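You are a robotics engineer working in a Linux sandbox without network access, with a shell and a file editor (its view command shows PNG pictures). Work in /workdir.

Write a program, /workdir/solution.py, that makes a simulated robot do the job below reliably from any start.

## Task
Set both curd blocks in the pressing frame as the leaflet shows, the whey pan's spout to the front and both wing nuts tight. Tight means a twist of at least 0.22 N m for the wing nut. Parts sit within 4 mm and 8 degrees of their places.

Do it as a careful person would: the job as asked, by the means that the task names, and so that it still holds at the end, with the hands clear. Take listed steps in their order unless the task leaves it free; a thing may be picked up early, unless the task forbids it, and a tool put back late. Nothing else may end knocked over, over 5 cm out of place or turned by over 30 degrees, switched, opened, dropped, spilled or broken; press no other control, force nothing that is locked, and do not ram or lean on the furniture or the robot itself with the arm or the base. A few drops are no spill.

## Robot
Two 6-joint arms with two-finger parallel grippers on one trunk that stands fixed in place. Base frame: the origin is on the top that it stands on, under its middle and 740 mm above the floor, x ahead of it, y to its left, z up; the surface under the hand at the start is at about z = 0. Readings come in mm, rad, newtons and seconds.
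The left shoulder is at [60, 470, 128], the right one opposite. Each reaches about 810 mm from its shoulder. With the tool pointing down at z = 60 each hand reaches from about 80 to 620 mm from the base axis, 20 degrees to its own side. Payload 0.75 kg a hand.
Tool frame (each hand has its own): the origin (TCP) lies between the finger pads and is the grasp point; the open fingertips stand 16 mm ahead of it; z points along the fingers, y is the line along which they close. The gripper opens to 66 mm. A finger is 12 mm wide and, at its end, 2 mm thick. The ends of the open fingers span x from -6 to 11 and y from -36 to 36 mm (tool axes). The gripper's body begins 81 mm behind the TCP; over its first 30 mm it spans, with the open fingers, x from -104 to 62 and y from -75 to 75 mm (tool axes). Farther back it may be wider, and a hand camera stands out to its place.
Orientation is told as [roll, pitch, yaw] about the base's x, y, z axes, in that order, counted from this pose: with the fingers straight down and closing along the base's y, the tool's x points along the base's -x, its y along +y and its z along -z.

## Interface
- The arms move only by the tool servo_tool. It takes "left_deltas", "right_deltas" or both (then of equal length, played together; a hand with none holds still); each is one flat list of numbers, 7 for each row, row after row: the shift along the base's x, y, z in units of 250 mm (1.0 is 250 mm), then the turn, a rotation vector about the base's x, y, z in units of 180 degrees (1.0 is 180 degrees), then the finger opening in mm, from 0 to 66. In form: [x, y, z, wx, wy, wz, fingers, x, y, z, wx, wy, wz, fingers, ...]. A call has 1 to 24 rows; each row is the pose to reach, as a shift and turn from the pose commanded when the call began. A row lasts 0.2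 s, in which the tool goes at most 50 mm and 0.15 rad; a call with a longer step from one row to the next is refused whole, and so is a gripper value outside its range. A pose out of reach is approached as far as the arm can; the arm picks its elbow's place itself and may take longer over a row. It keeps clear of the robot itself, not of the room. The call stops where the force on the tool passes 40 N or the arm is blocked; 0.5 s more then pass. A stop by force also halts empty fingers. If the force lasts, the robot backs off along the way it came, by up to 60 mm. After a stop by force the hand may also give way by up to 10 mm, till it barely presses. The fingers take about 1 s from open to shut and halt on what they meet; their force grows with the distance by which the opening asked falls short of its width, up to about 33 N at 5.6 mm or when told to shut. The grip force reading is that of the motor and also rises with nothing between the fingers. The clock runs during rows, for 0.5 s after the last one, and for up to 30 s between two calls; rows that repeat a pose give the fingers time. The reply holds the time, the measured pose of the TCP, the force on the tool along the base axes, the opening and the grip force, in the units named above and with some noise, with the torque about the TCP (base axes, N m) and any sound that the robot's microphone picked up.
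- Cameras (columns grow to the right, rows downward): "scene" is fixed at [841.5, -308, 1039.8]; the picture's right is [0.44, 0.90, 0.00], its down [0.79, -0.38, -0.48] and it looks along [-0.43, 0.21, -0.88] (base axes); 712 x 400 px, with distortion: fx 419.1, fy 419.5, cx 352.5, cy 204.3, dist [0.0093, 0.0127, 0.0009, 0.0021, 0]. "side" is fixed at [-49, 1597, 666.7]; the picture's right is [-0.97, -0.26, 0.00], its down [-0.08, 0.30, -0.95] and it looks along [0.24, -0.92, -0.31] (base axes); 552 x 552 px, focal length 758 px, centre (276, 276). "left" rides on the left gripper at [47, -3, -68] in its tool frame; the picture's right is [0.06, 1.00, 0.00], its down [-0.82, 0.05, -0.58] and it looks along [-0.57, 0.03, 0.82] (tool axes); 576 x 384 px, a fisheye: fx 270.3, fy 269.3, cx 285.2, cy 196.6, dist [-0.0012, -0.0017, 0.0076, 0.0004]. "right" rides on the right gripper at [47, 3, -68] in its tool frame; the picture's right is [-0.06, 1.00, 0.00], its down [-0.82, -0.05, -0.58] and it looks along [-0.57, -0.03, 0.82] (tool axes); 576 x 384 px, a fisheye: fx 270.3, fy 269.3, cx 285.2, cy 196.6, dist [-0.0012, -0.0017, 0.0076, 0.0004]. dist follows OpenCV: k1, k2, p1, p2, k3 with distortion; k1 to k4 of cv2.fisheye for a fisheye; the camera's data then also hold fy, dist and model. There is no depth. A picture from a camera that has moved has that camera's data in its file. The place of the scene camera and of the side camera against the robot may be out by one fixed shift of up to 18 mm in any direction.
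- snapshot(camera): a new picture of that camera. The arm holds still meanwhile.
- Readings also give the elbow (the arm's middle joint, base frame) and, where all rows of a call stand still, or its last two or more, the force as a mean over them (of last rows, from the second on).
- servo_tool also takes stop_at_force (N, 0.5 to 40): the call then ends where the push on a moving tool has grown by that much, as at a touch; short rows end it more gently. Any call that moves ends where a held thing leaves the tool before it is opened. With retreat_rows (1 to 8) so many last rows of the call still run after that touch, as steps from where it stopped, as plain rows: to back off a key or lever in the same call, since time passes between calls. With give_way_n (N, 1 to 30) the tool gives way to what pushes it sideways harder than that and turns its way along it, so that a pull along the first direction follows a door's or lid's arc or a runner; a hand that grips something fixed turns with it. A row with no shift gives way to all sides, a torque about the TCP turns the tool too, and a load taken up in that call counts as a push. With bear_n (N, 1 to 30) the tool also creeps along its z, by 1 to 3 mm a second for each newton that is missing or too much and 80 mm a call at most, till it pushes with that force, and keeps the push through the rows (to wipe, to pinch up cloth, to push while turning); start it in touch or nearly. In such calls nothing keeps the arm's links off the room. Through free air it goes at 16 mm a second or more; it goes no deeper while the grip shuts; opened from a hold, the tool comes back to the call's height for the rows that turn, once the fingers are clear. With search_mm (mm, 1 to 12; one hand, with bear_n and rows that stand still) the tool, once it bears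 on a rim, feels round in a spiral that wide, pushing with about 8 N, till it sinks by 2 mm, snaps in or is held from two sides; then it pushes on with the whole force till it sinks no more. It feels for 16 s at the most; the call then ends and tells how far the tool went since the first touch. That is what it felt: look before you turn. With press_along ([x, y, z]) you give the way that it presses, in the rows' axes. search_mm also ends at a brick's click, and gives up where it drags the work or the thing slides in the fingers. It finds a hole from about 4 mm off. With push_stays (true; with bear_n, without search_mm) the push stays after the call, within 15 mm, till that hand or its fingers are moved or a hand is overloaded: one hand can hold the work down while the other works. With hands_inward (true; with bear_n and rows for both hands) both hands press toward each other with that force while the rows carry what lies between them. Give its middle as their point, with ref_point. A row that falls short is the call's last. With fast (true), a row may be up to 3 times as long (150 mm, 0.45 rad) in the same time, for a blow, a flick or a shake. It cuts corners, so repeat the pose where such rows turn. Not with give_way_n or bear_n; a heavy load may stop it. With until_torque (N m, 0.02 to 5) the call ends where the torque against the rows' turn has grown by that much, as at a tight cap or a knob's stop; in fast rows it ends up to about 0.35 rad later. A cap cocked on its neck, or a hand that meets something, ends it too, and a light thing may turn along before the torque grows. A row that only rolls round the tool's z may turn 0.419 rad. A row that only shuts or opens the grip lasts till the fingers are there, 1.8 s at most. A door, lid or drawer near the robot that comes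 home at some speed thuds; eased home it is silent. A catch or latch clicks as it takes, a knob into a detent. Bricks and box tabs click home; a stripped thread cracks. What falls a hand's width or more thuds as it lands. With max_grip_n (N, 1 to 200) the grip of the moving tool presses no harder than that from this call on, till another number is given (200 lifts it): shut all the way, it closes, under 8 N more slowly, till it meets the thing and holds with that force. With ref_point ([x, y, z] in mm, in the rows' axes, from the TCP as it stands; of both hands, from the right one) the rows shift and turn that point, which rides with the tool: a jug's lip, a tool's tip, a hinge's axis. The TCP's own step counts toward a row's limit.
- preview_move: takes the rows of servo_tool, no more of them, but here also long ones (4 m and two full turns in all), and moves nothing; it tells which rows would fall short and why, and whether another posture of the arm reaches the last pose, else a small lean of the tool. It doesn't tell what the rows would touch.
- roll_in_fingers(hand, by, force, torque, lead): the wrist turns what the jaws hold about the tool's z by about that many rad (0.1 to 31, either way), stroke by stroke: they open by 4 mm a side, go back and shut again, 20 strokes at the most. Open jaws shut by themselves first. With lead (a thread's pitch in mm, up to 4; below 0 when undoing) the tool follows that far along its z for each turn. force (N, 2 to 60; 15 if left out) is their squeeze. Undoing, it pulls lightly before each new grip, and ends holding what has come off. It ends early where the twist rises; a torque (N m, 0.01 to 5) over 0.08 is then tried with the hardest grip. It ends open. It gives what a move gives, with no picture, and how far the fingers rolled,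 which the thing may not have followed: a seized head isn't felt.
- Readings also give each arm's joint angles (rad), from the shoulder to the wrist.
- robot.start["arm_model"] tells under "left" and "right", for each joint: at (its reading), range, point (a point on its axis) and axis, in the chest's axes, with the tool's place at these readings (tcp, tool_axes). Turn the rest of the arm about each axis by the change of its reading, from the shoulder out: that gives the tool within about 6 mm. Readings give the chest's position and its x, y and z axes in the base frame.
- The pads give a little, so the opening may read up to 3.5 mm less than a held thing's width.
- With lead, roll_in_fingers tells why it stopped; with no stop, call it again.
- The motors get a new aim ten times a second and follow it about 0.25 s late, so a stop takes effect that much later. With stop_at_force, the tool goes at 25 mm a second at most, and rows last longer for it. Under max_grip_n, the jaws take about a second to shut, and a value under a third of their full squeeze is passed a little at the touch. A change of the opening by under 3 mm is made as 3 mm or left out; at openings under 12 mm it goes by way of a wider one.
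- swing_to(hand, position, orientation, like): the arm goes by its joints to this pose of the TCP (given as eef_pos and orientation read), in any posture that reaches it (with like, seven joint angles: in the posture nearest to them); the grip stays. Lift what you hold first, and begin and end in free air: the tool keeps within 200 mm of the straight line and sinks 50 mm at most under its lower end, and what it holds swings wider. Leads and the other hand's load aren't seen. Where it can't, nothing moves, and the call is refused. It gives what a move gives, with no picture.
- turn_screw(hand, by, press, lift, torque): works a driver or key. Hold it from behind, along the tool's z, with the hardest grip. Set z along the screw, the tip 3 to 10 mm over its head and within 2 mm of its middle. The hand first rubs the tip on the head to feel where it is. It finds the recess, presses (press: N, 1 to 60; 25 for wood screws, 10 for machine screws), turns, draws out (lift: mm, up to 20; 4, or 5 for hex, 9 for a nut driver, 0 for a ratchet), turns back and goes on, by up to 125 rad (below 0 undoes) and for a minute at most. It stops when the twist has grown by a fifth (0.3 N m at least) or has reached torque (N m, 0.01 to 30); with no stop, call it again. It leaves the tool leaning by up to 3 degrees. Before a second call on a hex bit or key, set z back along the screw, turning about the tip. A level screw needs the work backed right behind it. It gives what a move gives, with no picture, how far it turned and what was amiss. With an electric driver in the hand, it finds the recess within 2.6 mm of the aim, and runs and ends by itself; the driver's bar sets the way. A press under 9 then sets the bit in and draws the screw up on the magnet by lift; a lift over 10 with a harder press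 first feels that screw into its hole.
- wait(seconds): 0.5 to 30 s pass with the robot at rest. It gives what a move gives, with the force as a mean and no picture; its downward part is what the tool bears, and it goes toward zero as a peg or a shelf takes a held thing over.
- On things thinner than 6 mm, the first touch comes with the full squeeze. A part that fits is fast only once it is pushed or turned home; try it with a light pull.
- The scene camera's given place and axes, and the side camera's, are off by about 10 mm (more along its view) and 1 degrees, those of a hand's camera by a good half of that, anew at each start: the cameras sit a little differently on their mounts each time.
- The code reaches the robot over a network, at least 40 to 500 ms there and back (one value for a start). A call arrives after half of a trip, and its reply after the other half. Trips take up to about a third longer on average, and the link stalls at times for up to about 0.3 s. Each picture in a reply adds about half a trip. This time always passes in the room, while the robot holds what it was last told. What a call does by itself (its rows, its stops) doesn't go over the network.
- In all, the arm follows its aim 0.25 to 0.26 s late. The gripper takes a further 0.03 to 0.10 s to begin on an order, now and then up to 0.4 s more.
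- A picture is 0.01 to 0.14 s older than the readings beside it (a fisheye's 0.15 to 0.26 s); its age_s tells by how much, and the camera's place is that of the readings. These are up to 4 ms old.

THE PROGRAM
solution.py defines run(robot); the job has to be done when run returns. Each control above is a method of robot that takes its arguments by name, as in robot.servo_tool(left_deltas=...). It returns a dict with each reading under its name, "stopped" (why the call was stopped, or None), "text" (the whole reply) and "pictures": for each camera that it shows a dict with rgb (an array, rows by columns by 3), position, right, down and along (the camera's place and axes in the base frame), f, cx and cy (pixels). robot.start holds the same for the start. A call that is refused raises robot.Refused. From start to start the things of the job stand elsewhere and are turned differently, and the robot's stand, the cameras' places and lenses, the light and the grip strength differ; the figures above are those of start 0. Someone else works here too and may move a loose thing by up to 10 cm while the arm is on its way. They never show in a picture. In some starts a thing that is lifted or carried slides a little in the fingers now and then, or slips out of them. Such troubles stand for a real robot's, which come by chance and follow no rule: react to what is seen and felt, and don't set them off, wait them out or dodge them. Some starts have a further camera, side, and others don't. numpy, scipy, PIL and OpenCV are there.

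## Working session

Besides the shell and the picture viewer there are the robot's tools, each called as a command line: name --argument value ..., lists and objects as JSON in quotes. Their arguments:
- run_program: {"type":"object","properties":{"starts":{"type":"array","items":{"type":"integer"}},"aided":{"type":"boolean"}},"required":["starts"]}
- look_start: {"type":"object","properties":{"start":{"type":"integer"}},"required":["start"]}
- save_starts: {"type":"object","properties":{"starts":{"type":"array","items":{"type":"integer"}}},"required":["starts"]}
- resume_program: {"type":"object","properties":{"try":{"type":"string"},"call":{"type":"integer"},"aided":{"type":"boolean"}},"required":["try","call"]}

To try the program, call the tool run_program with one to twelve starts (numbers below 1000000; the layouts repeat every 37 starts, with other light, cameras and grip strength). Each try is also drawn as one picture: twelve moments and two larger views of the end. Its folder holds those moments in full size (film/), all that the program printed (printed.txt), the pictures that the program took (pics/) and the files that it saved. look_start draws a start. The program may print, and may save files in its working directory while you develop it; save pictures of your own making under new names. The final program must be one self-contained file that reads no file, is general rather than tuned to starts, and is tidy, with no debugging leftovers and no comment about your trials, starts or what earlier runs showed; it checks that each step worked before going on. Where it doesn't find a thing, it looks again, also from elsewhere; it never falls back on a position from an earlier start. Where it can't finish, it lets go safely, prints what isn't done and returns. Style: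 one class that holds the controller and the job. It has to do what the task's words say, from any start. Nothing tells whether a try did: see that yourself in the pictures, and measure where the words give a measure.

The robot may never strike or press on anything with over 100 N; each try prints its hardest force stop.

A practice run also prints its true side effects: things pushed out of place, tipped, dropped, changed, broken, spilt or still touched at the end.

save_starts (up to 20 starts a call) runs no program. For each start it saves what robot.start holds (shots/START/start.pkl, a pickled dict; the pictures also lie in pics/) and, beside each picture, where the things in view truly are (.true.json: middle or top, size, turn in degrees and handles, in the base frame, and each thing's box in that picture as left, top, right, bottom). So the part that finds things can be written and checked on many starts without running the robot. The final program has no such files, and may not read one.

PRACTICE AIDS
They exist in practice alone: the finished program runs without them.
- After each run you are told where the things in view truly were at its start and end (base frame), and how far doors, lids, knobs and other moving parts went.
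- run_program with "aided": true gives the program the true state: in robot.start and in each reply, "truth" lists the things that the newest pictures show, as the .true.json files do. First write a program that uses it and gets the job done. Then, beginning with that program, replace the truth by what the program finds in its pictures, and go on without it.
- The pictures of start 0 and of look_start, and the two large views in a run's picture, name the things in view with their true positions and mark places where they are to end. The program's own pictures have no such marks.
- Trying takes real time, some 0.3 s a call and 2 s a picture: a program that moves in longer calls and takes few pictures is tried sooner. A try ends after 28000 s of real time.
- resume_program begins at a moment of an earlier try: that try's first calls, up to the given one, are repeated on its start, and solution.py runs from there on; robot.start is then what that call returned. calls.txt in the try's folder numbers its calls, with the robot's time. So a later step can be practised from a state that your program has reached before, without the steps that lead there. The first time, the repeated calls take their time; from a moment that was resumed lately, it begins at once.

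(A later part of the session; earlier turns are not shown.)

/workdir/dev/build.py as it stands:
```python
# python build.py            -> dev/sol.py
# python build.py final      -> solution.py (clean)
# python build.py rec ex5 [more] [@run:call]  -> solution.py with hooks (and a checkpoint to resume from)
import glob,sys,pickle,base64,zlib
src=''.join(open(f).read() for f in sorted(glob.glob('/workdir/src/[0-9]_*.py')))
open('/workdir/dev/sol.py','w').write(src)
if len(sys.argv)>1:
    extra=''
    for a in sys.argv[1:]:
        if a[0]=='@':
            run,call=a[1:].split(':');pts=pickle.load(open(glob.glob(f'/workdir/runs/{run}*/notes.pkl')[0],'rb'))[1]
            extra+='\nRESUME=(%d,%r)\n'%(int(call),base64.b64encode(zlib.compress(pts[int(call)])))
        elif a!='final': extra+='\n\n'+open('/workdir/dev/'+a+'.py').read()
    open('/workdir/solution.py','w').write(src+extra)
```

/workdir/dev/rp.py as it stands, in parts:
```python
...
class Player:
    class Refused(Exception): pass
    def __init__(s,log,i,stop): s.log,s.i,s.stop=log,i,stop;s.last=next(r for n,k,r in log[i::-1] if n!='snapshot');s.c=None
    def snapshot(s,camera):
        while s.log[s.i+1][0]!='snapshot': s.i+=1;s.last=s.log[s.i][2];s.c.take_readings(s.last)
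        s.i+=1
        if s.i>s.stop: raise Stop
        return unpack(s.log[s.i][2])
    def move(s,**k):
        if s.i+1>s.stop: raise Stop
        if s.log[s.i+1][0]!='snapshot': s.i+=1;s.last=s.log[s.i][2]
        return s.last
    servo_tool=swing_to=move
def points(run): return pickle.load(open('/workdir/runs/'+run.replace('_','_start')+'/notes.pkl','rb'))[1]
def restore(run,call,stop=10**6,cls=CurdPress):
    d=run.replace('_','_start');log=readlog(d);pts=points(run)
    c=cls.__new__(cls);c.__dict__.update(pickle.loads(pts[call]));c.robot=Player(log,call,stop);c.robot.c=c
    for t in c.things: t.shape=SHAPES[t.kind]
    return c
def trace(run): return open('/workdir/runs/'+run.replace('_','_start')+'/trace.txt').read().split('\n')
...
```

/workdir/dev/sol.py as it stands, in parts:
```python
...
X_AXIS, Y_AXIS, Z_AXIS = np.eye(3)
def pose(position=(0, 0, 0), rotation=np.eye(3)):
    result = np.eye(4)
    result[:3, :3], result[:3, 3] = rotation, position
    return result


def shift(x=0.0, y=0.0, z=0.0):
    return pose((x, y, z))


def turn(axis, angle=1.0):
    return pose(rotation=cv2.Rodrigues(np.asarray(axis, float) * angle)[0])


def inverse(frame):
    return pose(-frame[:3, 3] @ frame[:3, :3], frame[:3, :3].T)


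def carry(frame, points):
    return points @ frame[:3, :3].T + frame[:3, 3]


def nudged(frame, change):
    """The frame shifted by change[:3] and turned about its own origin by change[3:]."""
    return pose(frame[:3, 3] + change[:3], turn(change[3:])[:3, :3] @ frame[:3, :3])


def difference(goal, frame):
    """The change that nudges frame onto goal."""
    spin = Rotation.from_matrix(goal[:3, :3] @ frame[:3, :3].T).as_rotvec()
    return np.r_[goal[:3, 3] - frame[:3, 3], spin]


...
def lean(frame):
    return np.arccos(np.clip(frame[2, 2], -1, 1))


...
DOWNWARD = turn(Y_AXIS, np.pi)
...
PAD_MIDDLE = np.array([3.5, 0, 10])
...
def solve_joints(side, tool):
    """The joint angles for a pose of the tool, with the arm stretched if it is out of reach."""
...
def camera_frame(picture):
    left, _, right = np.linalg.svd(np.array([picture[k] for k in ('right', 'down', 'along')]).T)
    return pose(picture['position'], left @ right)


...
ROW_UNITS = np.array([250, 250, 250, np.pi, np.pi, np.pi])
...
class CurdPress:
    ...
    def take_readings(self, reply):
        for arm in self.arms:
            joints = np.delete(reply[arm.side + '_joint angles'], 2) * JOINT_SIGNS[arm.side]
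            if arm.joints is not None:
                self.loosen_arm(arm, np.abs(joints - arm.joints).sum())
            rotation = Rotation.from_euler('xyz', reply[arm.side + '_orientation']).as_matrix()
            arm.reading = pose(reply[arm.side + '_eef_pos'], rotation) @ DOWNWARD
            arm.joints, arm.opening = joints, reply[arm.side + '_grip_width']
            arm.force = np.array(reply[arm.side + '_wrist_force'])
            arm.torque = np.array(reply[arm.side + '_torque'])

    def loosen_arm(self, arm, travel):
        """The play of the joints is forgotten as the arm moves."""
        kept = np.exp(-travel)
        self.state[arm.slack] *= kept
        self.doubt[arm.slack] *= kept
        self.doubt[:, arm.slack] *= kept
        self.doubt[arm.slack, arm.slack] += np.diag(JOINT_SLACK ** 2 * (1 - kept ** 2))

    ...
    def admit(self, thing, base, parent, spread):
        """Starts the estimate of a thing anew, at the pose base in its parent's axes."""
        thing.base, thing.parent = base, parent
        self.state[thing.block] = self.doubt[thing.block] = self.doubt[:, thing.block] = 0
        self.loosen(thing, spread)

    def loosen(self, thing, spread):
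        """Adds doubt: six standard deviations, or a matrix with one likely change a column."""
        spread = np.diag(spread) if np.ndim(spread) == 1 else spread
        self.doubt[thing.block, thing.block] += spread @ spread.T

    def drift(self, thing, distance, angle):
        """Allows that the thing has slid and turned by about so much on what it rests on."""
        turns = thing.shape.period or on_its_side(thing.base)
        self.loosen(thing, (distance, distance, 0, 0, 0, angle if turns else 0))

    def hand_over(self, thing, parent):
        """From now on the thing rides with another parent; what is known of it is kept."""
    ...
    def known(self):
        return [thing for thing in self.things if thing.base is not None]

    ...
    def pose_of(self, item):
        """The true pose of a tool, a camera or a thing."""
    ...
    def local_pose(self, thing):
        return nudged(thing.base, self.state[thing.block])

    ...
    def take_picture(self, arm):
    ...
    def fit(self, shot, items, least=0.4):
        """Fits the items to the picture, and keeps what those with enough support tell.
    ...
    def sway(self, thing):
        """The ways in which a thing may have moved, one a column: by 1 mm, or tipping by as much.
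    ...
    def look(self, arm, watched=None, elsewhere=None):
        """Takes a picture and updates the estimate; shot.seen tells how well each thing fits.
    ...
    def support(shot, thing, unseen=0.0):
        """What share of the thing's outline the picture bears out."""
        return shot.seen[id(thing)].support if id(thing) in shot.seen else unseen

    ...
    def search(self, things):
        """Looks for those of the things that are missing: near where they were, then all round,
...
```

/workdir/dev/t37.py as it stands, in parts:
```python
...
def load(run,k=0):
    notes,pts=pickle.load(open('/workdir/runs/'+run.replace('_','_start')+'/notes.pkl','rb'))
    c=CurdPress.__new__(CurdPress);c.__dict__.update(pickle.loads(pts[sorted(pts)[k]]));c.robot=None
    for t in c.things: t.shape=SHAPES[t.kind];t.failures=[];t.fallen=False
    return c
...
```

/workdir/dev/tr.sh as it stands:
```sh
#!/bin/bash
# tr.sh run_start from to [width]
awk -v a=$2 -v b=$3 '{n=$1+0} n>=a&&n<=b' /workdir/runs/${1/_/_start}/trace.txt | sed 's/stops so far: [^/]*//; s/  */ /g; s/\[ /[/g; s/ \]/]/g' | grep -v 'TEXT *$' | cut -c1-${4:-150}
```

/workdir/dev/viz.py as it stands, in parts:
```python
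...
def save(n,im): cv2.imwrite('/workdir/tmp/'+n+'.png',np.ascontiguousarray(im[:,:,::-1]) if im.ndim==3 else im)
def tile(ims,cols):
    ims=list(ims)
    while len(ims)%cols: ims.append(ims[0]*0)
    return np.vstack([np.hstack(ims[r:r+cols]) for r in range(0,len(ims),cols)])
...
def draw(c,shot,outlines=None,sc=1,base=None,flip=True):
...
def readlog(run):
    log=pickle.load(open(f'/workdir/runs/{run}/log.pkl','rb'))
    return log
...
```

```bash
cd /workdir/dev; python build.py final; grep -n "CHECKPOINT curd" ../runs/055_start114/trace.txt; ./tr.sh 055_114 160 222 190; cat ../runs/054_start114/pics/227_right.json
```

```text
145:170 CHECKPOINT curd
183:214 CHECKPOINT curd
 160 look r mould sup 0.96 rel [-0.8 1.1 13.2] lean 0.3 yaw -15.1 inhand [-1.3 0.4 2.] [-0.4 -0.1 -0.5] | fr99 pa73 ba100 gu82 mo95 mo96
 161 glide err [-1.2 -0.7 -2.3] [-0.2 0.4 -0.1] F [1.8 5.7 1.7] w 58.4 
 162 look r mould sup 0.93 rel [-1.7 -0.7 10.9] lean 0.3 yaw -15.0 inhand [-1.3 0.5 2.] [-0.4 -0.1 -0.5] | fr99 pa76 ba100 gu66 mo81 mo93 sp100
 163 glide err [-1.5 0.2 0.] [-0.1 0.2 -0.1] F [-0.1 -0.8 1.8] w 58.4 
 164 look r mould sup 0.91 rel [-2. 0.3 2.9] lean 0.3 yaw -15.1 inhand [-1.3 0.5 2.] [-0.4 -0.1 -0.5] | fr100 pa78 ba100 gu56 mo92 mo91
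 165 glide err [-0.3 0.6 1.7] [0.1 0. -0.] F [-0.8 3.5 6.] w 58.4 
 166 glide err [-0.2 0.6 1.7] [0.1 -0. 0.1] F [-1. -0.5 3.3] w 58.4 
 167 glide err [-0.2 0.6 1.7] [0.1 -0. 0.1] F [-0.9 3.6 6.2] w 58.4 
 168 fingers 66.0 -> 66.0 F [-0.2 1.6 1.4]
 169 glide err [-0.1 0.5 1.7] [0.3 -0. 0.1] F [0. -1.2 -3.1] w 66.0 
 170 look r mould sup 0.83 rel [-0.4 1.1 0.3] lean 0.2 yaw 0.3 | fr99 pa92 ba100 gu81 mo70 mo83 cu100 fo100 sp91
170 CHECKPOINT curd
170 TAKE curd right tilt 0 cost 0.0 relay lean 0 to 0 [454.2 -273.9 0.]
 173 look r curd sup 1.00 rel [221.6 -274.1 0.] lean 0.1 yaw 29.2 | fr87 cu100
 175 look r curd sup 1.00 rel [221.2 -274.8 0.] lean 0.1 yaw 29.2 | fr83 cu100
 176 glide err [0.2 0.5 0.8] [-0.1 -0.1 0.2] F [1. -0.5 2.2] w 66.0 
 177 glide err [-0.6 -0. -0.2] [-0. -0.1 -0.] F [1.3 0.5 3.] w 66.0 
 178 fingers 0 -> 45.4 F [0.6 0.3 3.1]
 179 glide err [1. 0.1 0.8] [-0. -0.2 -0.] F [-0.3 0.1 -5.4] w 44.5 
 180 look r curd sup 0.99 rel [222.7 -275.1 30.5] lean 0.4 yaw 29.2 inhand [0.7 0.3 0.5] [-0.1 -0.6 0.1] | fr84 cu99
180 PUT [-22.6 18.5 -7.6 7.6]
 182 look r curd sup 1.00 rel [-39.9 -111.9 106.7] lean 0.3 yaw 75.1 inhand [0.8 0.4 0.4] [-0.3 -0.6 0.] | fr80 pa59 ba91 gu92 mo77 cu100 sp100 pa72 nu84 nu80
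 184 look r curd sup 1.00 rel [-0.5 0.1 15.5] lean 0.1 yaw 75.2 inhand [0.8 0.4 0.3] [-0.2 -0.6 -0.] | fr93 pa51 gu73 mo38 cu100 fo98 sp100
 185 glide err [-0.1 -0.4 -0.6] [-0.1 0.1 -0.1] F [-0.6 -0.5 1.1] w 44.5 
 186 look r curd sup 1.00 rel [0.1 -0.3 3.8] lean 0.1 yaw 75.0 inhand [0.8 0.4 0.3] [-0.2 -0.6 -0.] | fr91 pa51 gu74 mo45 cu100 fo100 sp100
 187 glide err [0.3 0.1 0.6] [-0.3 0.1 -0.] F [1.2 1.8 1.3] w 44.5 
 188 look r curd sup 1.00 rel [0.3 -0.4 0.6] lean 0.4 yaw 74.9 inhand [0.8 0.4 0.2] [-0.2 -0.6 -0.] | fr84 pa43 gu72 mo50 cu100 fo98 sp100
 189 fingers 64 -> 64.4 F [1.1 3.2 2.1]
 190 glide err [0.3 0.7 -0.7] [-0.1 -0.1 0.1] F [-0.5 -0.3 -3.9] w 64.4 
 191 look r curd sup 1.00 rel [0. -0.5 -0.] lean 0.1 yaw 0.0 | fr87 pa62 ba56 gu81 mo66 cu100 fo96 sp100
191 TAKE curd left tilt 0 cost 1.0 lean 0 to 0 [230. -0.5 -0.]
 195 look l curd sup 1.00 rel [-145.6 -109. -28.5] lean 0.2 yaw -75.2 | fr37 pa74 gu92 mo71 mo89 cu100 fo90 sp100 sp100 nu88
 197 look l curd sup 1.00 rel [-145.6 -109.4 -28.6] lean 0.2 yaw -75.2 | fr42 pa49 gu83 mo99 cu100 fo94 fo94 sp100 sp100 nu96 nu93
 198 glide err [0.8 -0.5 1.3] [-0.2 -0.1 0.2] F [0.3 -0.5 2.3] w 64.2 
 199 glide err [-0. 0.1 -0.8] [-0.2 -0.1 -0.] F [0.5 -1.9 1.6] w 64.2 
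 200 fingers 0 -> 43.8 F [0.1 0.6 2.9]
 201 glide err [0.2 0.5 -0.6] [0. 0. -0.] F [-0.5 0.5 -4.4] w 43.8 
 202 look l curd sup 1.00 rel [-146.9 -109.3 1.2] lean 0.2 yaw -75.2 inhand [1. -0.1 1.7] [-0.1 -0.2 0.1] | fr32 pa51 gu86 mo83 cu100 fo94 fo100 sp100 sp100 nu98 nu91
202 PUT [-21.7 15.2 -6.6 6.9]
 204 look l curd sup 0.97 rel [1.8 -0.3 91.1] lean 0.7 yaw -45.0 inhand [1.2 0. 1.7] [-0.1 0.2 0.1] | fr99 pa90 ba100 gu78 mo89 mo94 cu97 cu98 sp87 nu90
 206 look l curd sup 1.00 rel [-1.9 -1.1 76.9] lean 0.6 yaw -44.8 inhand [1.3 0.1 1.7] [-0.2 0.4 0.1] | fr100 pa94 ba100 gu73 mo91 mo89 cu100 cu98 sp98 nu93
 207 glide err [-0.5 0.1 0.6] [-0.5 -0. 0.2] F [1.8 -0.6 1.8] w 43.8 
 208 look l curd sup 1.00 rel [-1. -0.4 67.1] lean 0.7 yaw -44.8 inhand [1.5 0.1 1.6] [-0.2 0.6 0.1] | fr99 pa90 ba100 gu68 mo88 mo94 cu100 cu95 sp98 nu95
 209 glide err [0.2 -0.7 -0.6] [-0.2 -0.1 -0.1] F [1.1 -1.1 1.6] w 43.8 
 210 look l curd sup 0.96 rel [-0.8 -0.6 55.4] lean 0.4 yaw -45.2 inhand [1.7 0.2 1.5] [-0.2 0.8 0.1] | fr100 pa85 ba100 gu71 mo87 mo96 cu96 cu95 sp100 nu97
 211 glide err [0.5 -0.5 -0.5] [-0.2 -0.2 -0.1] F [0. -1.7 2.] w 43.8 
 212 fingers 64 -> 63.8 F [-0.8 0.7 0.6]
 213 glide err [0.3 1. -2.3] [0.2 0.1 0.1] F [-0.6 0.5 -2.3] w 63.8 
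 214 shows curd True
214 CHECKPOINT curd
214 TAKE curd right tilt 32 cost 2.7 lean 0 to 0 [539. -43.1 0.]
 217 look r curd sup 1.00 rel [164.7 -57.8 -27.5] lean 0.2 yaw 74.0 | fr100 pa38 ba90 gu85 mo86 mo100 cu100
 219 look r curd sup 1.00 rel [164.7 -58.1 -27.5] lean 0.2 yaw 74.0 | fr96 pa42 gu83 mo100 cu100
 220 glide err [0.5 -0.4 0.3] [-0.1 -0.1 -0.3] F [2.5 1.7 2.4] w 64.4 
 221 fingers 0 -> 42.1 F [1.2 -0.1 3.]
 222 glide err [0.6 -0.6 1.9] [-0.2 -0.2 -0.1] F [2.1 2. -4.1] w 41.0 
{"position": [365.0, 8.0, 337.0], "right": [-0.0573, -0.9982, -0.0179], "down": [-0.998, 0.0567, 0.0304], "along": [-0.0294, 0.0197, -0.9994], "f": 270.3, "cx": 285.2, "cy": 196.6, "fy": 269.3, "dist": [-0.0012, -0.0017, 0.0076, 0.0004], "model": "fisheye", "age_s": 0.174}
```

```bash
cd /workdir/dev; ./tr.sh 055_114 222 240 190; cat > t78.py <<'E'
# replays the pictures of the clean run 054_114 on the state of 055_114
from rp import *
import json
c=restore('055_114',214);arm=c.arms[1];P='/workdir/runs/054_start114/pics/%d_right'
class R:
    class Refused(Exception): pass
    def snapshot(s,camera): return {'pictures':{camera:s.pic}}
c.robot=R()
def goto(n,opening):
    pic=json.load(open(P%n+'.json'));pic['rgb']=cv2.imread(P%n+'.png')[:,:,::-1].copy();c.robot.pic=pic
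    arm.reading=camera_frame(pic)@inverse(arm.mount);j=solve_joints('right',arm.reading);c.loosen_arm(arm,np.abs(j-arm.joints).sum());arm.joints=j;arm.opening=opening
curd=[t for t in c.things if t.kind=='curd' and t.parent is None][0];mould=[t for t in c.installed if t.kind=='mould'][1]
seat=c.pose_of(mould)@shift(z=4);ims=[]
def show(n,shot):
    T=inverse(seat)@c.pose_of(curd);print(n,'sup %.2f'%c.support(shot,curd),shot.seen[id(curd)].count if id(curd) in shot.seen else 0,T[:3,3],'lean %.1f'%np.degrees(lean(T)),difference(c.local_pose(curd),g0)*[1,1,1,57,57,57] if g0 is not None else '');ims.append(draw(c,shot))
g0=None
for n in (214,216):
    goto(n,64.4);c.drift(curd,3,0);show(n,c.look(arm))
goto(223,41);T=c.pose_of(curd);c.admit(curd,shift(z=30)@T,None,(2,2,2,.02,.02,0));c.hand_over(curd,arm);arm.load=curd
show(223,c.look(arm,curd));g0=c.local_pose(curd)
for n in (227,229,232,234,236,238):
    goto(n,41)
    if n==227: c.loosen(curd,0.5*c.sway(curd))
    show(n,c.look(arm,curd))
save('t',tile(ims[3:],3))
E
python t78.py
```

```text
 222 glide err [0.6 -0.6 1.9] [-0.2 -0.2 -0.1] F [2.1 2. -4.1] w 41.0 
 223 look r curd sup 0.92 rel [164.2 -58. 3.3] lean 0.3 yaw 74.0 inhand [-2.1 -0.2 1.] [0.1 -0.7 -0.1] | fr98 pa47 gu84 mo100 cu92
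223 PUT [-22.9 18.5 -6.4 6.6]
 227 look r curd sup 0.94 rel [1. 0.7 197.2] lean 3.9 yaw 1.4 inhand [-2.9 -0.1 -0.] [0.1 -1.5 -0.1] | fr94 pa96 ba100 gu82 mo70 cu94 fo97 sp100 sp93
 229 look r curd sup 0.95 rel [0.2 0.8 78.3] lean 1.0 yaw -0.0 inhand [-3.3 -0.1 -0.5] [0.1 -2.3 -0.1] | fr94 pa92 ba100 gu79 mo57 cu95 fo95 sp100
 230 glide err [-0.8 0.6 -0.5] [0.2 0.3 -0.] F [1.8 2.5 1.8] w 41.0 
 231 look r curd sup 0.90 rel [-0.4 0.1 65.9] lean 0.3 yaw 0.0 inhand [-3.6 -0.1 -0.7] [0. -2.9 -0.1] | fr88 pa95 ba100 gu83 mo44 cu90 fo95 sp100
 232 glide err [-1.2 0.1 -0.] [0.1 0.3 0.1] F [1.3 1.4 1.8] w 41.0 
 233 look r curd sup 0.96 rel [-1. -0. 55.9] lean 0.2 yaw 0.1 inhand [-3.7 -0.1 -0.9] [0. -3.2 -0.] | fr97 pa92 ba100 gu76 mo55 cu96 fo100 sp100
 234 glide err [-1.2 0.6 0.7] [0.1 0.3 0.] F [0.3 1.6 1.1] w 41.0 
 235 glide err [-0.9 0.4 0.2] [-0. 0.3 -0.1] F [-0.5 0. -0.4] w 41.0 
 236 glide err [-0.2 -0.5 0.6] [0.1 0.1 -0.1] F [4.3 10. -0.6] w 41.0 
 237 fingers 64 -> 64.0 F [2.5 4.9 -0.8]
 238 glide err [0. 0.2 -1.7] [-0.2 0.2 0.3] F [-0.5 -1.1 -3.8] w 64.0 
 239 shows curd True
239 CHECKPOINT follower
239 TAKE follower left tilt 0 cost 0.4 lean 0 to 0 [146. 18.1 0.1]
214 sup 1.00 60 [164.77 -58.63 -27.44] lean 0.2 
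216 sup 1.00 73 [164.51 -58.67 -27.44] lean 0.2 
223 sup 0.44 69 [162.   -56.47   3.  ] lean 1.3 
227 sup 0.23 58 [  0.4    0.22 173.8 ] lean 0.3 [-0.03  0.01  0.03 -0.   -0.03  0.  ]
229 sup 0.26 53 [-2.67  2.89 83.38] lean 3.6 [-0.02  0.02  0.02 -0.02 -0.04 -0.03]
232 sup 0.28 56 [-4.48  2.51 72.56] lean 5.3 [-0.02  0.02  0.02 -0.03 -0.04 -0.03]
234 sup 0.25 61 [-5.28  0.07 67.86] lean 6.5 [-0.02  0.03  0.01 -0.04 -0.05 -0.04]
236 sup 0.32 57 [-5.12  0.97 68.18] lean 6.8 [-0.02  0.03  0.01 -0.04 -0.05 -0.04]
238 sup 0.34 52 [-4.01  1.54 60.01] lean 7.0 [-0.02  0.03  0.01 -0.04 -0.05 -0.04]
```

View /workdir/tmp/t.png

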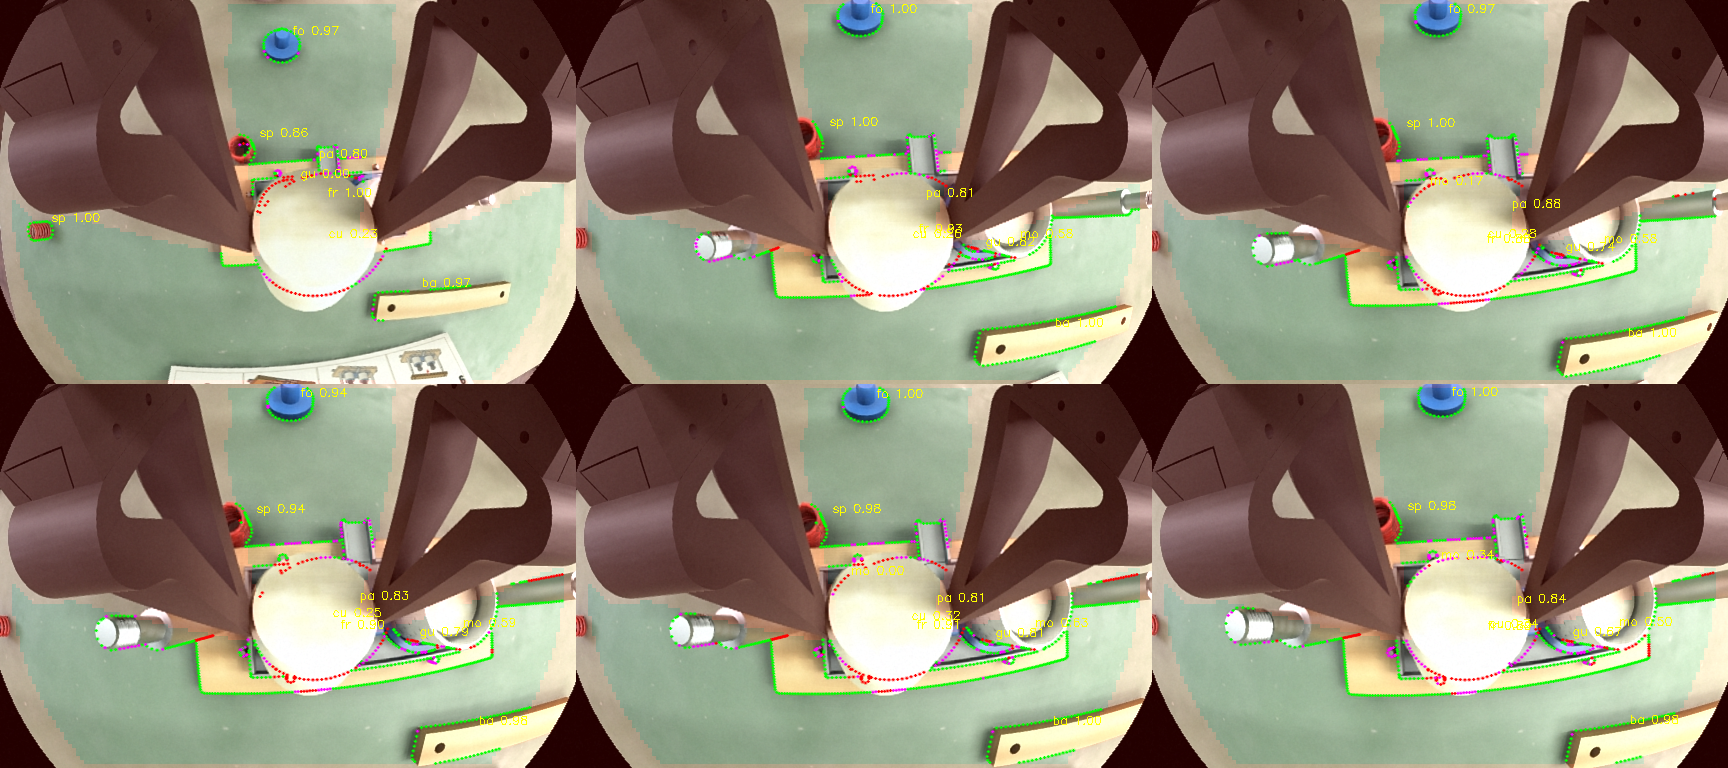

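```bash
cd /workdir/dev; sed -n 283,326p ../src/3_sight.py; cat ../src/1_helpers.py | sed -n 1,120p
```

```text
        local = carry(inverse(camera), world)
        pixels = project(shot.lens, local)
        slopes = (project(shot.lens, local[:, None] + 0.01 * camera[:3, :3]) - pixels[:, None])
        slopes = slopes.transpose(0, 2, 1) * 100
        slopes = np.concatenate([slopes, np.cross(world[:, None], slopes)], 2)
        return pixels, slopes, np.linalg.norm(local, axis=1)

    def sweep(self, shot, outlines, doubt):
        """Tries a grid along the three widest directions of doubt and moves the estimate to the
        best fit. Gives the doubt that is left and that fit, or None if there is no need."""
        camera = self.influence(shot.arm.camera)
        slopes = np.vstack([self.linearise(shot, o)[1] @ (self.influence(o.item) - camera)
                            for o in outlines])
        columns = [np.concatenate([getattr(outline, name) for outline in outlines])
                   for name in ('pixels', 'normals', 'inner', 'outer')]
        pick = np.nonzero((columns[2] != SHINY) & (columns[3] != SHINY))[0]
        if len(pick) < 10:
            return None
        pick = pick[::len(pick) // 140 + 1]
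        pixels, normals, inner, outer = (column[pick] for column in columns)
        slopes = slopes[pick].reshape(-1, len(self.state))
        variances, modes = np.linalg.eigh(slopes @ doubt @ slopes.T)
        peaks = np.linalg.norm(modes.reshape(len(pixels), 2, -1), axis=1).max(0)
        widths = np.sqrt(np.maximum(variances, 0)) * peaks
        top = np.argsort(-widths)[:3]
        if widths[top[0]] < 2.5:
            return None
        steps = np.maximum(widths[top] * 0.28, 3.5)
        counts = np.rint(2.8 * widths[top] / steps)
        grid = np.array(list(itertools.product(*(np.arange(-n, n + 1) for n in counts)))) * steps
        grid = grid[np.linalg.norm(grid / (widths[top] + 0.1), axis=1) < 3.5]
        moved = (grid @ (modes[:, top] / peaks[top]).T).reshape(len(grid), -1, 2) + pixels
        score = 0
        for side in SIDES:
            where = moved + side * normals * (2.5 if side < 0 else 0.5 * steps[0] + 1)
            score = score + side * contrast(shot, outer, inner, where) / 4
        if outlines[0].item is not shot.arm:
            score = score * in_view(shot, moved)
        score = score.mean(1)
        best = np.argmax(score * (1 - 0.01 * ((grid / (widths[top] + 0.1)) ** 2).sum(1)))
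        rows = (modes[:, top] * peaks[top]).T @ slopes
        gain = doubt @ rows.T / (widths[top] ** 2 + (0.5 * steps) ** 2)
        self.state = self.state + gain @ grid[best] * (1 + (0.5 * steps / widths[top]).min() ** 2)
        return doubt - gain @ rows @ doubt, score[best]
"""Sets two curd blocks in the cheese pressing frame, as its leaflet shows.

The hand cameras match the outlines of the parts against solid models. One Kalman filter
holds the poses of all parts together with the errors of the arms and of the camera mounts.
Each part is taken with a grip planned against those models, lined up over its seat by sight,
lowered, let go and checked. Lengths are in mm, angles in rad.
"""
import contextlib
import itertools
from types import SimpleNamespace as Record

import cv2
import numpy as np
from scipy.spatial import ConvexHull
from scipy.spatial.transform import Rotation

# ---------------------------------------------------------------- rigid motions

X_AXIS, Y_AXIS, Z_AXIS = np.eye(3)


def pose(position=(0, 0, 0), rotation=np.eye(3)):
    result = np.eye(4)
    result[:3, :3], result[:3, 3] = rotation, position
    return result


def shift(x=0.0, y=0.0, z=0.0):
    return pose((x, y, z))


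def turn(axis, angle=1.0):
    return pose(rotation=cv2.Rodrigues(np.asarray(axis, float) * angle)[0])


def inverse(frame):
    return pose(-frame[:3, 3] @ frame[:3, :3], frame[:3, :3].T)


def carry(frame, points):
    return points @ frame[:3, :3].T + frame[:3, 3]


def nudged(frame, change):
    """The frame shifted by change[:3] and turned about its own origin by change[3:]."""
    return pose(frame[:3, 3] + change[:3], turn(change[3:])[:3, :3] @ frame[:3, :3])


def difference(goal, frame):
    """The change that nudges frame onto goal."""
    spin = Rotation.from_matrix(goal[:3, :3] @ frame[:3, :3].T).as_rotvec()
    return np.r_[goal[:3, 3] - frame[:3, 3], spin]


def steps_between(start, goal, distance, angle):
    """Poses along the straight way from start to goal, at most so far apart."""
    change = difference(goal, start)
    count = int(max(np.linalg.norm(change[:3]) / distance, np.linalg.norm(change[3:]) / angle)) + 1
    return [nudged(start, change * (k + 1) / count) for k in range(count)]


def cross_matrix(v):
    return np.array([[0, -v[2], v[1]], [v[2], 0, -v[0]], [-v[1], v[0], 0]])


def unit(v):
    return v / (np.linalg.norm(v, axis=-1, keepdims=True) + 1e-12)


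def heading(frame):
    return np.arctan2(frame[1, 0] - frame[0, 1], frame[0, 0] + frame[1, 1])


def lean(frame):
    return np.arccos(np.clip(frame[2, 2], -1, 1))


def wrapped(angle, period=2 * np.pi):
    return (angle + period / 2) % period - period / 2


# ---------------------------------------------------------------- solids

TABLE, WOOD, STEEL, BLUE, WHITE, CREAM, RED, BLACK, BRASS, SHINY, OTHER = range(11)


def bounded(points, **fields):
    middle = (points.min(0) + points.max(0)) / 2
    size = np.linalg.norm(points - middle, axis=1).max()
    return Record(points=points, middle=middle, size=size, **fields)


def hull(points, material):
    """A convex solid, with its faces as planes and its edges with the two faces at each."""
    points = np.array(points, float)
    shell = ConvexHull(points)
    ends, faces = [], []
    for i, neighbours in enumerate(shell.neighbors):
        for corner, j in enumerate(neighbours):
            if j > i and shell.equations[i, :3] @ shell.equations[j, :3] < 0.9999:
                ends.append(points[np.delete(shell.simplices[i], corner)])
                faces.append(shell.equations[[i, j]])
    return bounded(points, material=material, radius=None, ends=np.array(ends),
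                   faces=np.array(faces), planes=np.unique(shell.equations.round(6), axis=0))


def box(xs, ys, zs, material, bevel=0.0):
    corners = np.array(list(itertools.product(xs, ys, zs)), float)
    inward = np.sign(corners.mean(0) - corners) * bevel
    return hull(np.vstack([corners + inward * keep for keep in 1 - np.eye(3)]), material)


def tube(radius, zs, material, bore=0.0, at=(0, 0)):
    """An upright cylinder, hollow if it has a bore."""
    angles = np.arange(12) * np.pi / 6
    rim = at + radius * np.c_[np.cos(angles), np.sin(angles)]
    points = np.vstack([np.c_[rim, np.full(12, z)] for z in zs])
    return bounded(points, material=material, radius=radius, bore=bore, zs=zs,
                   at=np.array(at, float))
```

```bash
cd /workdir/dev; cat > t79.py <<'E'
exec(open('t78.py').read().split('goto(223')[0])
goto(223,41);T=c.pose_of(curd);c.admit(curd,shift(z=30)@T,None,(2,2,2,.02,.02,0));c.hand_over(curd,arm);arm.load=curd;g0=c.local_pose(curd)
import copy
for n in (223,227,232,238):
  for op in (41,43.5):
    goto(n,op);shot=c.take_picture(arm);st,db=c.state.copy(),c.doubt.copy();res=[]
    for a in np.arange(-0.75,0.76,0.15):
        c.state,c.doubt=st.copy(),db.copy()
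        c.admit(curd,shift(*PAD_MIDDLE)@turn(Y_AXIS,a)@shift(*-PAD_MIDDLE)@g0,arm,4*c.sway(curd))
        shot.seen={id(o.item):o for o in c.fit(shot,[t for t in c.known() if t is not c.leaflet])}
        L=c.local_pose(curd);res.append('%.2f:%.2f/%.0f'%(a,c.support(shot,curd),57.3*difference(L,g0)[4]))
    print(n,op,' '.join(res))
    c.state,c.doubt=st,db;curd.base=g0
E
python t79.py
```

```text
214 sup 1.00 60 [164.77 -58.63 -27.44] lean 0.2 
216 sup 1.00 73 [164.51 -58.67 -27.44] lean 0.2 
223 41 -0.75:0.73/-22 -0.60:0.70/-22 -0.45:0.68/-22 -0.30:0.68/-22 -0.15:0.68/-17 0.00:0.34/0 0.15:0.43/7 0.30:0.67/22 0.45:0.74/25 0.60:0.76/26 0.75:0.66/35
223 43.5 -0.75:0.66/-15 -0.60:0.63/-20 -0.45:0.65/-20 -0.30:0.67/-17 -0.15:0.71/-11 0.00:0.38/0 0.15:0.40/9 0.30:0.44/22 0.45:0.75/24 0.60:0.78/25 0.75:0.65/26
227 41 -0.75:0.19/-43 -0.60:0.17/-34 -0.45:0.37/-26 -0.30:0.30/-17 -0.15:0.64/-11 0.00:0.21/0 0.15:0.43/8 0.30:0.37/17 0.45:0.70/35 0.60:0.71/37 0.75:0.67/36
227 43.5 -0.75:0.25/-43 -0.60:0.30/-34 -0.45:0.40/-26 -0.30:0.41/-13 -0.15:0.68/-9 0.00:0.39/0 0.15:0.51/11 0.30:0.49/22 0.45:0.78/36 0.60:0.76/36 0.75:0.71/36
232 41 -0.75:0.10/-43 -0.60:0.35/-34 -0.45:0.36/-26 -0.30:0.56/-14 -0.15:0.66/-11 0.00:0.20/0 0.15:0.52/9 0.30:0.39/15 0.45:0.72/34 0.60:0.73/35 0.75:0.73/39
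232 43.5 -0.75:0.16/-43 -0.60:0.42/-25 -0.45:0.47/-23 -0.30:0.58/-11 -0.15:0.70/-9 0.00:0.36/0 0.15:0.56/9 0.30:0.36/17 0.45:0.68/35 0.60:0.68/36 0.75:0.65/35
238 41 -0.75:0.10/-43 -0.60:0.25/-34 -0.45:0.40/-26 -0.30:0.63/-14 -0.15:0.68/-10 0.00:0.46/3 0.15:0.50/9 0.30:0.19/17 0.45:0.67/32 0.60:0.75/34 0.75:0.68/36
238 43.5 -0.75:0.25/-43 -0.60:0.39/-34 -0.45:0.54/-15 -0.30:0.61/-11 -0.15:0.71/-9 0.00:0.48/5 0.15:0.52/10 0.30:0.27/17 0.45:0.69/32 0.60:0.68/34 0.75:0.74/34
```

```bash
cd /workdir/dev; cat > t80.py <<'E'
exec(open('t78.py').read().split('goto(223')[0])
goto(223,41);T=c.pose_of(curd);c.admit(curd,shift(z=30)@T,None,(2,2,2,.02,.02,0));c.hand_over(curd,arm);arm.load=curd;g0=c.local_pose(curd);ims=[]
for n in (223,227):
    goto(n,45);shot=c.take_picture(arm);st,db=c.state.copy(),c.doubt.copy();res=[]
    for a in (-.4,-.2,.5):
        c.state,c.doubt=st.copy(),db.copy()
        c.admit(curd,shift(*PAD_MIDDLE)@turn(Y_AXIS,a)@shift(*-PAD_MIDDLE)@g0,arm,4*c.sway(curd))
        for k in range(3):
            shot.seen={id(o.item):o for o in c.fit(shot,[t for t in c.known() if t is not c.leaflet])};c.loosen(curd,2*c.sway(curd))
        L=c.local_pose(curd);print(n,a,'%.2f'%c.support(shot,curd),difference(L,g0)*[1,1,1,57,57,57],'pads',carry(inverse(L),PAD_MIDDLE))
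        im=draw(c,shot,[shot.seen[id(curd)]],sc=2.5)[330:850,520:1060];ims.append(im)
    c.state,c.doubt=st,db;curd.base=g0
save('t',tile(ims,3))
E
python t80.py
```

```text
214 sup 1.00 60 [164.77 -58.63 -27.44] lean 0.2 
216 sup 1.00 73 [164.51 -58.67 -27.44] lean 0.2 
223 -0.4 0.66 [ -8.08  -3.88  -4.86   1.81 -16.62   0.86] pads [ 0.6  -4.39 42.78]
223 -0.2 0.65 [ -8.1   -3.73  -4.91   1.39 -17.04   1.35] pads [ 0.44 -4.6  42.73]
223 0.5 0.76 [14.85 -3.06  1.43  1.43 23.34  2.01] pads [ 1.19  0.6  38.32]
227 -0.4 0.75 [-3.85 -2.28 -1.73  3.39 -8.75  1.47] pads [-1.99 -3.01 42.51]
227 -0.2 0.67 [-5.38 -1.13  0.29 -0.49 -9.17 -0.37] pads [-0.12 -3.98 44.98]
227 0.5 0.80 [21.22 -2.8   5.62  1.17 35.16  0.91] pads [ 1.71  2.28 41.91]
```

View /workdir/tmp/t.png

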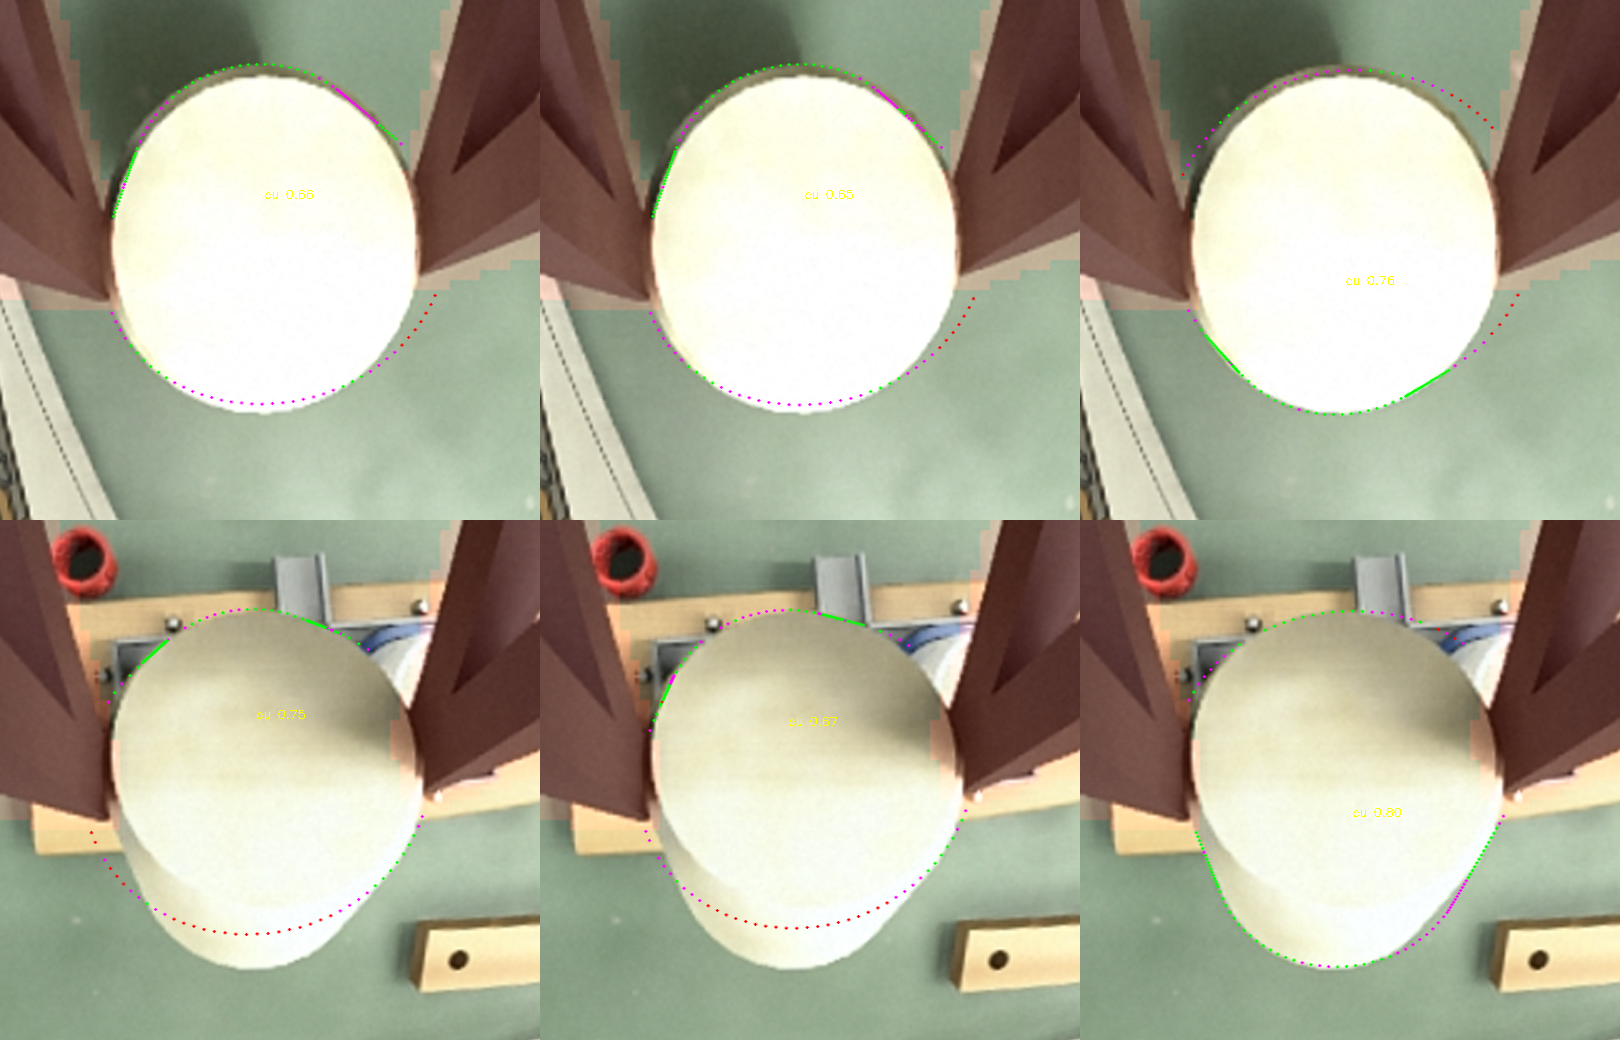

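```bash
cd /workdir/dev; cat > t81.py <<'E'
from rp import *
import sys
run=sys.argv[1];log=readlog(run.replace('_','_start'));notes=pickle.load(open('/workdir/runs/'+run.replace('_','_start')+'/notes.pkl','rb'))[0]
a,b=int(sys.argv[2]),int(sys.argv[3]);side=sys.argv[4]
def rd(rep): return pose(rep[side+'_eef_pos'],Rotation.from_euler('xyz',rep[side+'_orientation']).as_matrix())@DOWNWARD
n=notes[a];T=n['tool'];cur=min((p for k,p in n['poses'] if k=='curd'),key=lambda p:np.linalg.norm(p[:3,3]-T[:3,3]));G=inverse(T)@cur
for i in range(a+1,b+1):
    name,kw,rep=log[i]
    if name!='servo_tool': continue
    prev=next(r for nn,k,r in log[i-1::-1] if nn!='snapshot');R=rd(prev);rows=np.reshape(kw[side+'_deltas'],(-1,7))
    for r in rows[::2]:
        t=nudged(R,r[:6]*ROW_UNITS);c=t@G;print(i,c[:3,3].round(),'curd lean %.0f tool lean %.0f'%(np.degrees(lean(c)),np.degrees(lean(t@DOWNWARD))),solve_joints(side,t).round(2))
E
python t81.py 055_114 223 226 right
```

```text
224 [535. -47.  28.] curd lean 3 tool lean 29 [0.63 0.78 0.96 0.35 1.01 2.31]
224 [535. -47.  38.] curd lean 3 tool lean 29 [0.63 0.77 0.95 0.35 1.03 2.32]
224 [534. -48.  58.] curd lean 3 tool lean 29 [0.63 0.75 0.91 0.33 1.08 2.35]
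224 [533. -49.  78.] curd lean 3 tool lean 29 [0.63 0.74 0.87 0.32 1.13 2.37]
224 [533. -50.  88.] curd lean 3 tool lean 29 [0.63 0.73 0.85 0.32 1.16 2.38]
224 [531. -48.  90.] curd lean 6 tool lean 28 [0.65 0.73 0.85 0.29 1.16 2.29]
224 [527. -45.  93.] curd lean 13 tool lean 27 [0.67 0.72 0.85 0.24 1.17 2.12]
224 [524. -41.  97.] curd lean 20 tool lean 26 [0.7  0.7  0.85 0.19 1.18 1.95]
224 [521. -37. 102.] curd lean 27 tool lean 25 [0.73 0.69 0.86 0.15 1.18 1.78]
224 [517. -32. 108.] curd lean 33 tool lean 25 [0.75 0.67 0.87 0.1  1.17 1.61]
224 [513. -27. 114.] curd lean 39 tool lean 25 [0.78 0.66 0.89 0.06 1.17 1.43]
224 [509. -22. 120.] curd lean 44 tool lean 25 [0.8  0.64 0.91 0.02 1.16 1.25]
225 [506. -13. 124.] curd lean 44 tool lean 21 [0.8  0.72 0.73 0.05 1.32 1.02]
225 [500.  -8. 131.] curd lean 48 tool lean 21 [ 0.83  0.71  0.73 -0.01  1.33  0.85]
225 [494.  -3. 137.] curd lean 51 tool lean 21 [ 0.86  0.7   0.74 -0.06  1.34  0.67]
225 [487.   2. 143.] curd lean 53 tool lean 22 [ 0.89  0.69  0.75 -0.11  1.34  0.5 ]
225 [480.   7. 149.] curd lean 54 tool lean 23 [ 0.91  0.67  0.77 -0.16  1.33  0.32]
225 [472.  11. 155.] curd lean 55 tool lean 25 [ 0.94  0.65  0.79 -0.2   1.33  0.14]
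225 [463.  15. 161.] curd lean 54 tool lean 26 [ 0.97  0.63  0.81 -0.25  1.32 -0.04]
225 [454.  18. 167.] curd lean 53 tool lean 28 [ 0.99  0.61  0.84 -0.29  1.31 -0.22]
225 [445.  20. 173.] curd lean 51 tool lean 29 [ 1.02  0.58  0.86 -0.33  1.3  -0.4 ]
225 [436.  22. 179.] curd lean 48 tool lean 31 [ 1.04  0.56  0.89 -0.37  1.29 -0.59]
225 [427.  22. 184.] curd lean 44 tool lean 33 [ 1.06  0.54  0.91 -0.4   1.29 -0.77]
225 [418.  22. 190.] curd lean 39 tool lean 34 [ 1.08  0.52  0.93 -0.43  1.29 -0.96]
226 [406.  23. 200.] curd lean 28 tool lean 29 [ 1.09  0.67  0.6  -0.39  1.55 -1.28]
226 [398.  21. 206.] curd lean 22 tool lean 31 [ 1.12  0.66  0.59 -0.44  1.57 -1.47]
226 [391.  17. 214.] curd lean 16 tool lean 33 [ 1.15  0.65  0.6  -0.49  1.58 -1.67]
226 [384.  13. 222.] curd lean 9 tool lean 35 [ 1.17  0.63  0.61 -0.54  1.59 -1.86]
226 [379.  10. 229.] curd lean 6 tool lean 37 [ 1.2   0.62  0.63 -0.58  1.59 -2.02]
226 [378.   9. 230.] curd lean 6 tool lean 37 [ 1.2   0.61  0.63 -0.59  1.59 -2.05]
```

```bash
cd /workdir/dev; cat > t82.py <<'E'
from rp import *
import re,collections,os
sups=collections.defaultdict(list);rows=[]
for d in sorted(glob.glob('/workdir/runs/04[4-9]*')+glob.glob('/workdir/runs/05*')):
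    if not os.path.exists(d+'/trace.txt'): continue
    L=open(d+'/trace.txt').read().split('\n');log=pickle.load(open(d+'/log.pkl','rb'));notes,pts=pickle.load(open(d+'/notes.pkl','rb'));first=max(pts)-(len(log)-1)
    prev=None
    for i,l in enumerate(L):
        m=re.search(r'(\d+) look (\w) (?:ERR \[.*?\] )?(\w+) sup ([\d.]+) rel \[(.*?)\] lean ([\d.]+).* inhand \[(.*?)\] \[(.*?)\]',l)
        if ' TAKE ' in l: prev=None;tk=l.split()
        if m:
            sups[m[3]].append(float(m[4]));n=int(m[1]);v=np.array((m[7]+' '+m[8]).split(),float)
            if prev and ' PUT ' in L[i-1] and m[3]!='bar' and n in notes and prev[0] in notes:
                side=tk[3];T=notes[prev[0]]['tool'];cur=min((p for k,p in notes[prev[0]]['poses'] if k==m[3]),key=lambda p:np.linalg.norm(p[:3,3]-T[:3,3]));G=inverse(T)@cur;mx=0
                for j in range(prev[0]+1,n):
                    name,kw,rep=log[j-first]
                    if name!='servo_tool' or side+'_deltas' not in kw: continue
                    p=next(r for nn,k,r in log[j-first-1::-1] if nn!='snapshot');R=pose(p[side+'_eef_pos'],Rotation.from_euler('xyz',p[side+'_orientation']).as_matrix())@DOWNWARD
                    for r in np.reshape(kw[side+'_deltas'],(-1,7)): mx=max(mx,np.degrees(lean(nudged(R,r[:6]*ROW_UNITS)@G)))
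                if lean(cur)<.3: rows.append((m[3],mx,(v-prev[1])[4],float(m[4]),d.split('/')[-1],n,tk[5]))
            prev=n,v
for k,v in sups.items(): print(k,len(v),np.percentile(v,[1,3,10,25,50]))
for k in sups:
    R=[r for r in rows if r[0]==k]
    if R: print(k,len(R),'lean pct',np.percentile([r[1] for r in R],[50,75,90,97]).round(),'max turn',max(abs(r[2]) for r in R))
for r in sorted([r for r in rows if r[0]=='curd'],key=lambda r:-r[1])[:22]: print('%s %.0f %.1f %.2f'%r[:4],*r[4:])
E
python t82.py
```

```text
pan 307 [0.41 0.49 0.75 0.84 0.87]
guide 452 [0.81 0.84 0.88 0.91 0.94]
mould 744 [0.07 0.2  0.5  0.65 0.8 ]
curd 456 [0.75 0.83 0.91 0.94 0.97]
follower 499 [0.72 0.76 0.82 0.89 0.96]
spring 531 [0.47 0.59 0.7  0.83 0.94]
pad 598 [0.47 0.62 0.76 0.87 0.93]
bar 539 [0.7  0.75 0.8  0.84 0.87]
nut 692 [0.67 0.7  0.79 0.89 0.95]
pan 38 lean pct [ 4. 19. 20. 21.] max turn 0.7999999999999999
guide 46 lean pct [10. 24. 28. 32.] max turn 2.2
mould 70 lean pct [ 5. 10. 16. 23.] max turn 3.4
curd 81 lean pct [ 4.  7. 15. 42.] max turn 4.8
follower 75 lean pct [ 4.  6.  9. 13.] max turn 1.6999999999999997
spring 66 lean pct [ 4.  6. 11. 21.] max turn 0.5
pad 66 lean pct [ 4. 10. 24. 27.] max turn 8.3
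nut 96 lean pct [ 4.  5.  7. 12.] max turn 0.6000000000000001
curd 55 -0.8 0.94 055_start114 227 32
curd 54 -0.1 0.97 045_start77 202 32
curd 54 -4.1 0.67 046_start3 372 32
curd 25 0.2 1.00 047_start13 200 16
curd 23 0.5 0.86 049_start19 328 24
curd 22 0.1 0.91 046_start8 377 8
curd 18 -0.3 0.97 046_start3 406 16
curd 16 4.8 0.94 049_start11 201 16
curd 15 0.2 0.98 046_start28 383 16
curd 11 0.1 0.94 049_start10 311 16
curd 10 0.4 0.92 049_start5 350 16
curd 10 -0.1 0.94 055_start119 219 8
curd 10 0.1 0.99 046_start5 278 8
curd 9 -0.1 0.93 049_start27 205 16
curd 9 0.2 0.97 047_start33 277 16
curd 9 -0.2 0.93 049_start17 295 16
curd 9 0.1 0.89 049_start35 207 16
curd 8 -2.0 0.93 046_start24 196 0
curd 7 0.0 0.96 049_start14 265 0
curd 7 0.3 0.97 049_start19 358 8
curd 7 -0.1 0.99 049_start23 298 0
curd 6 -0.3 0.99 049_start11 225 0
```

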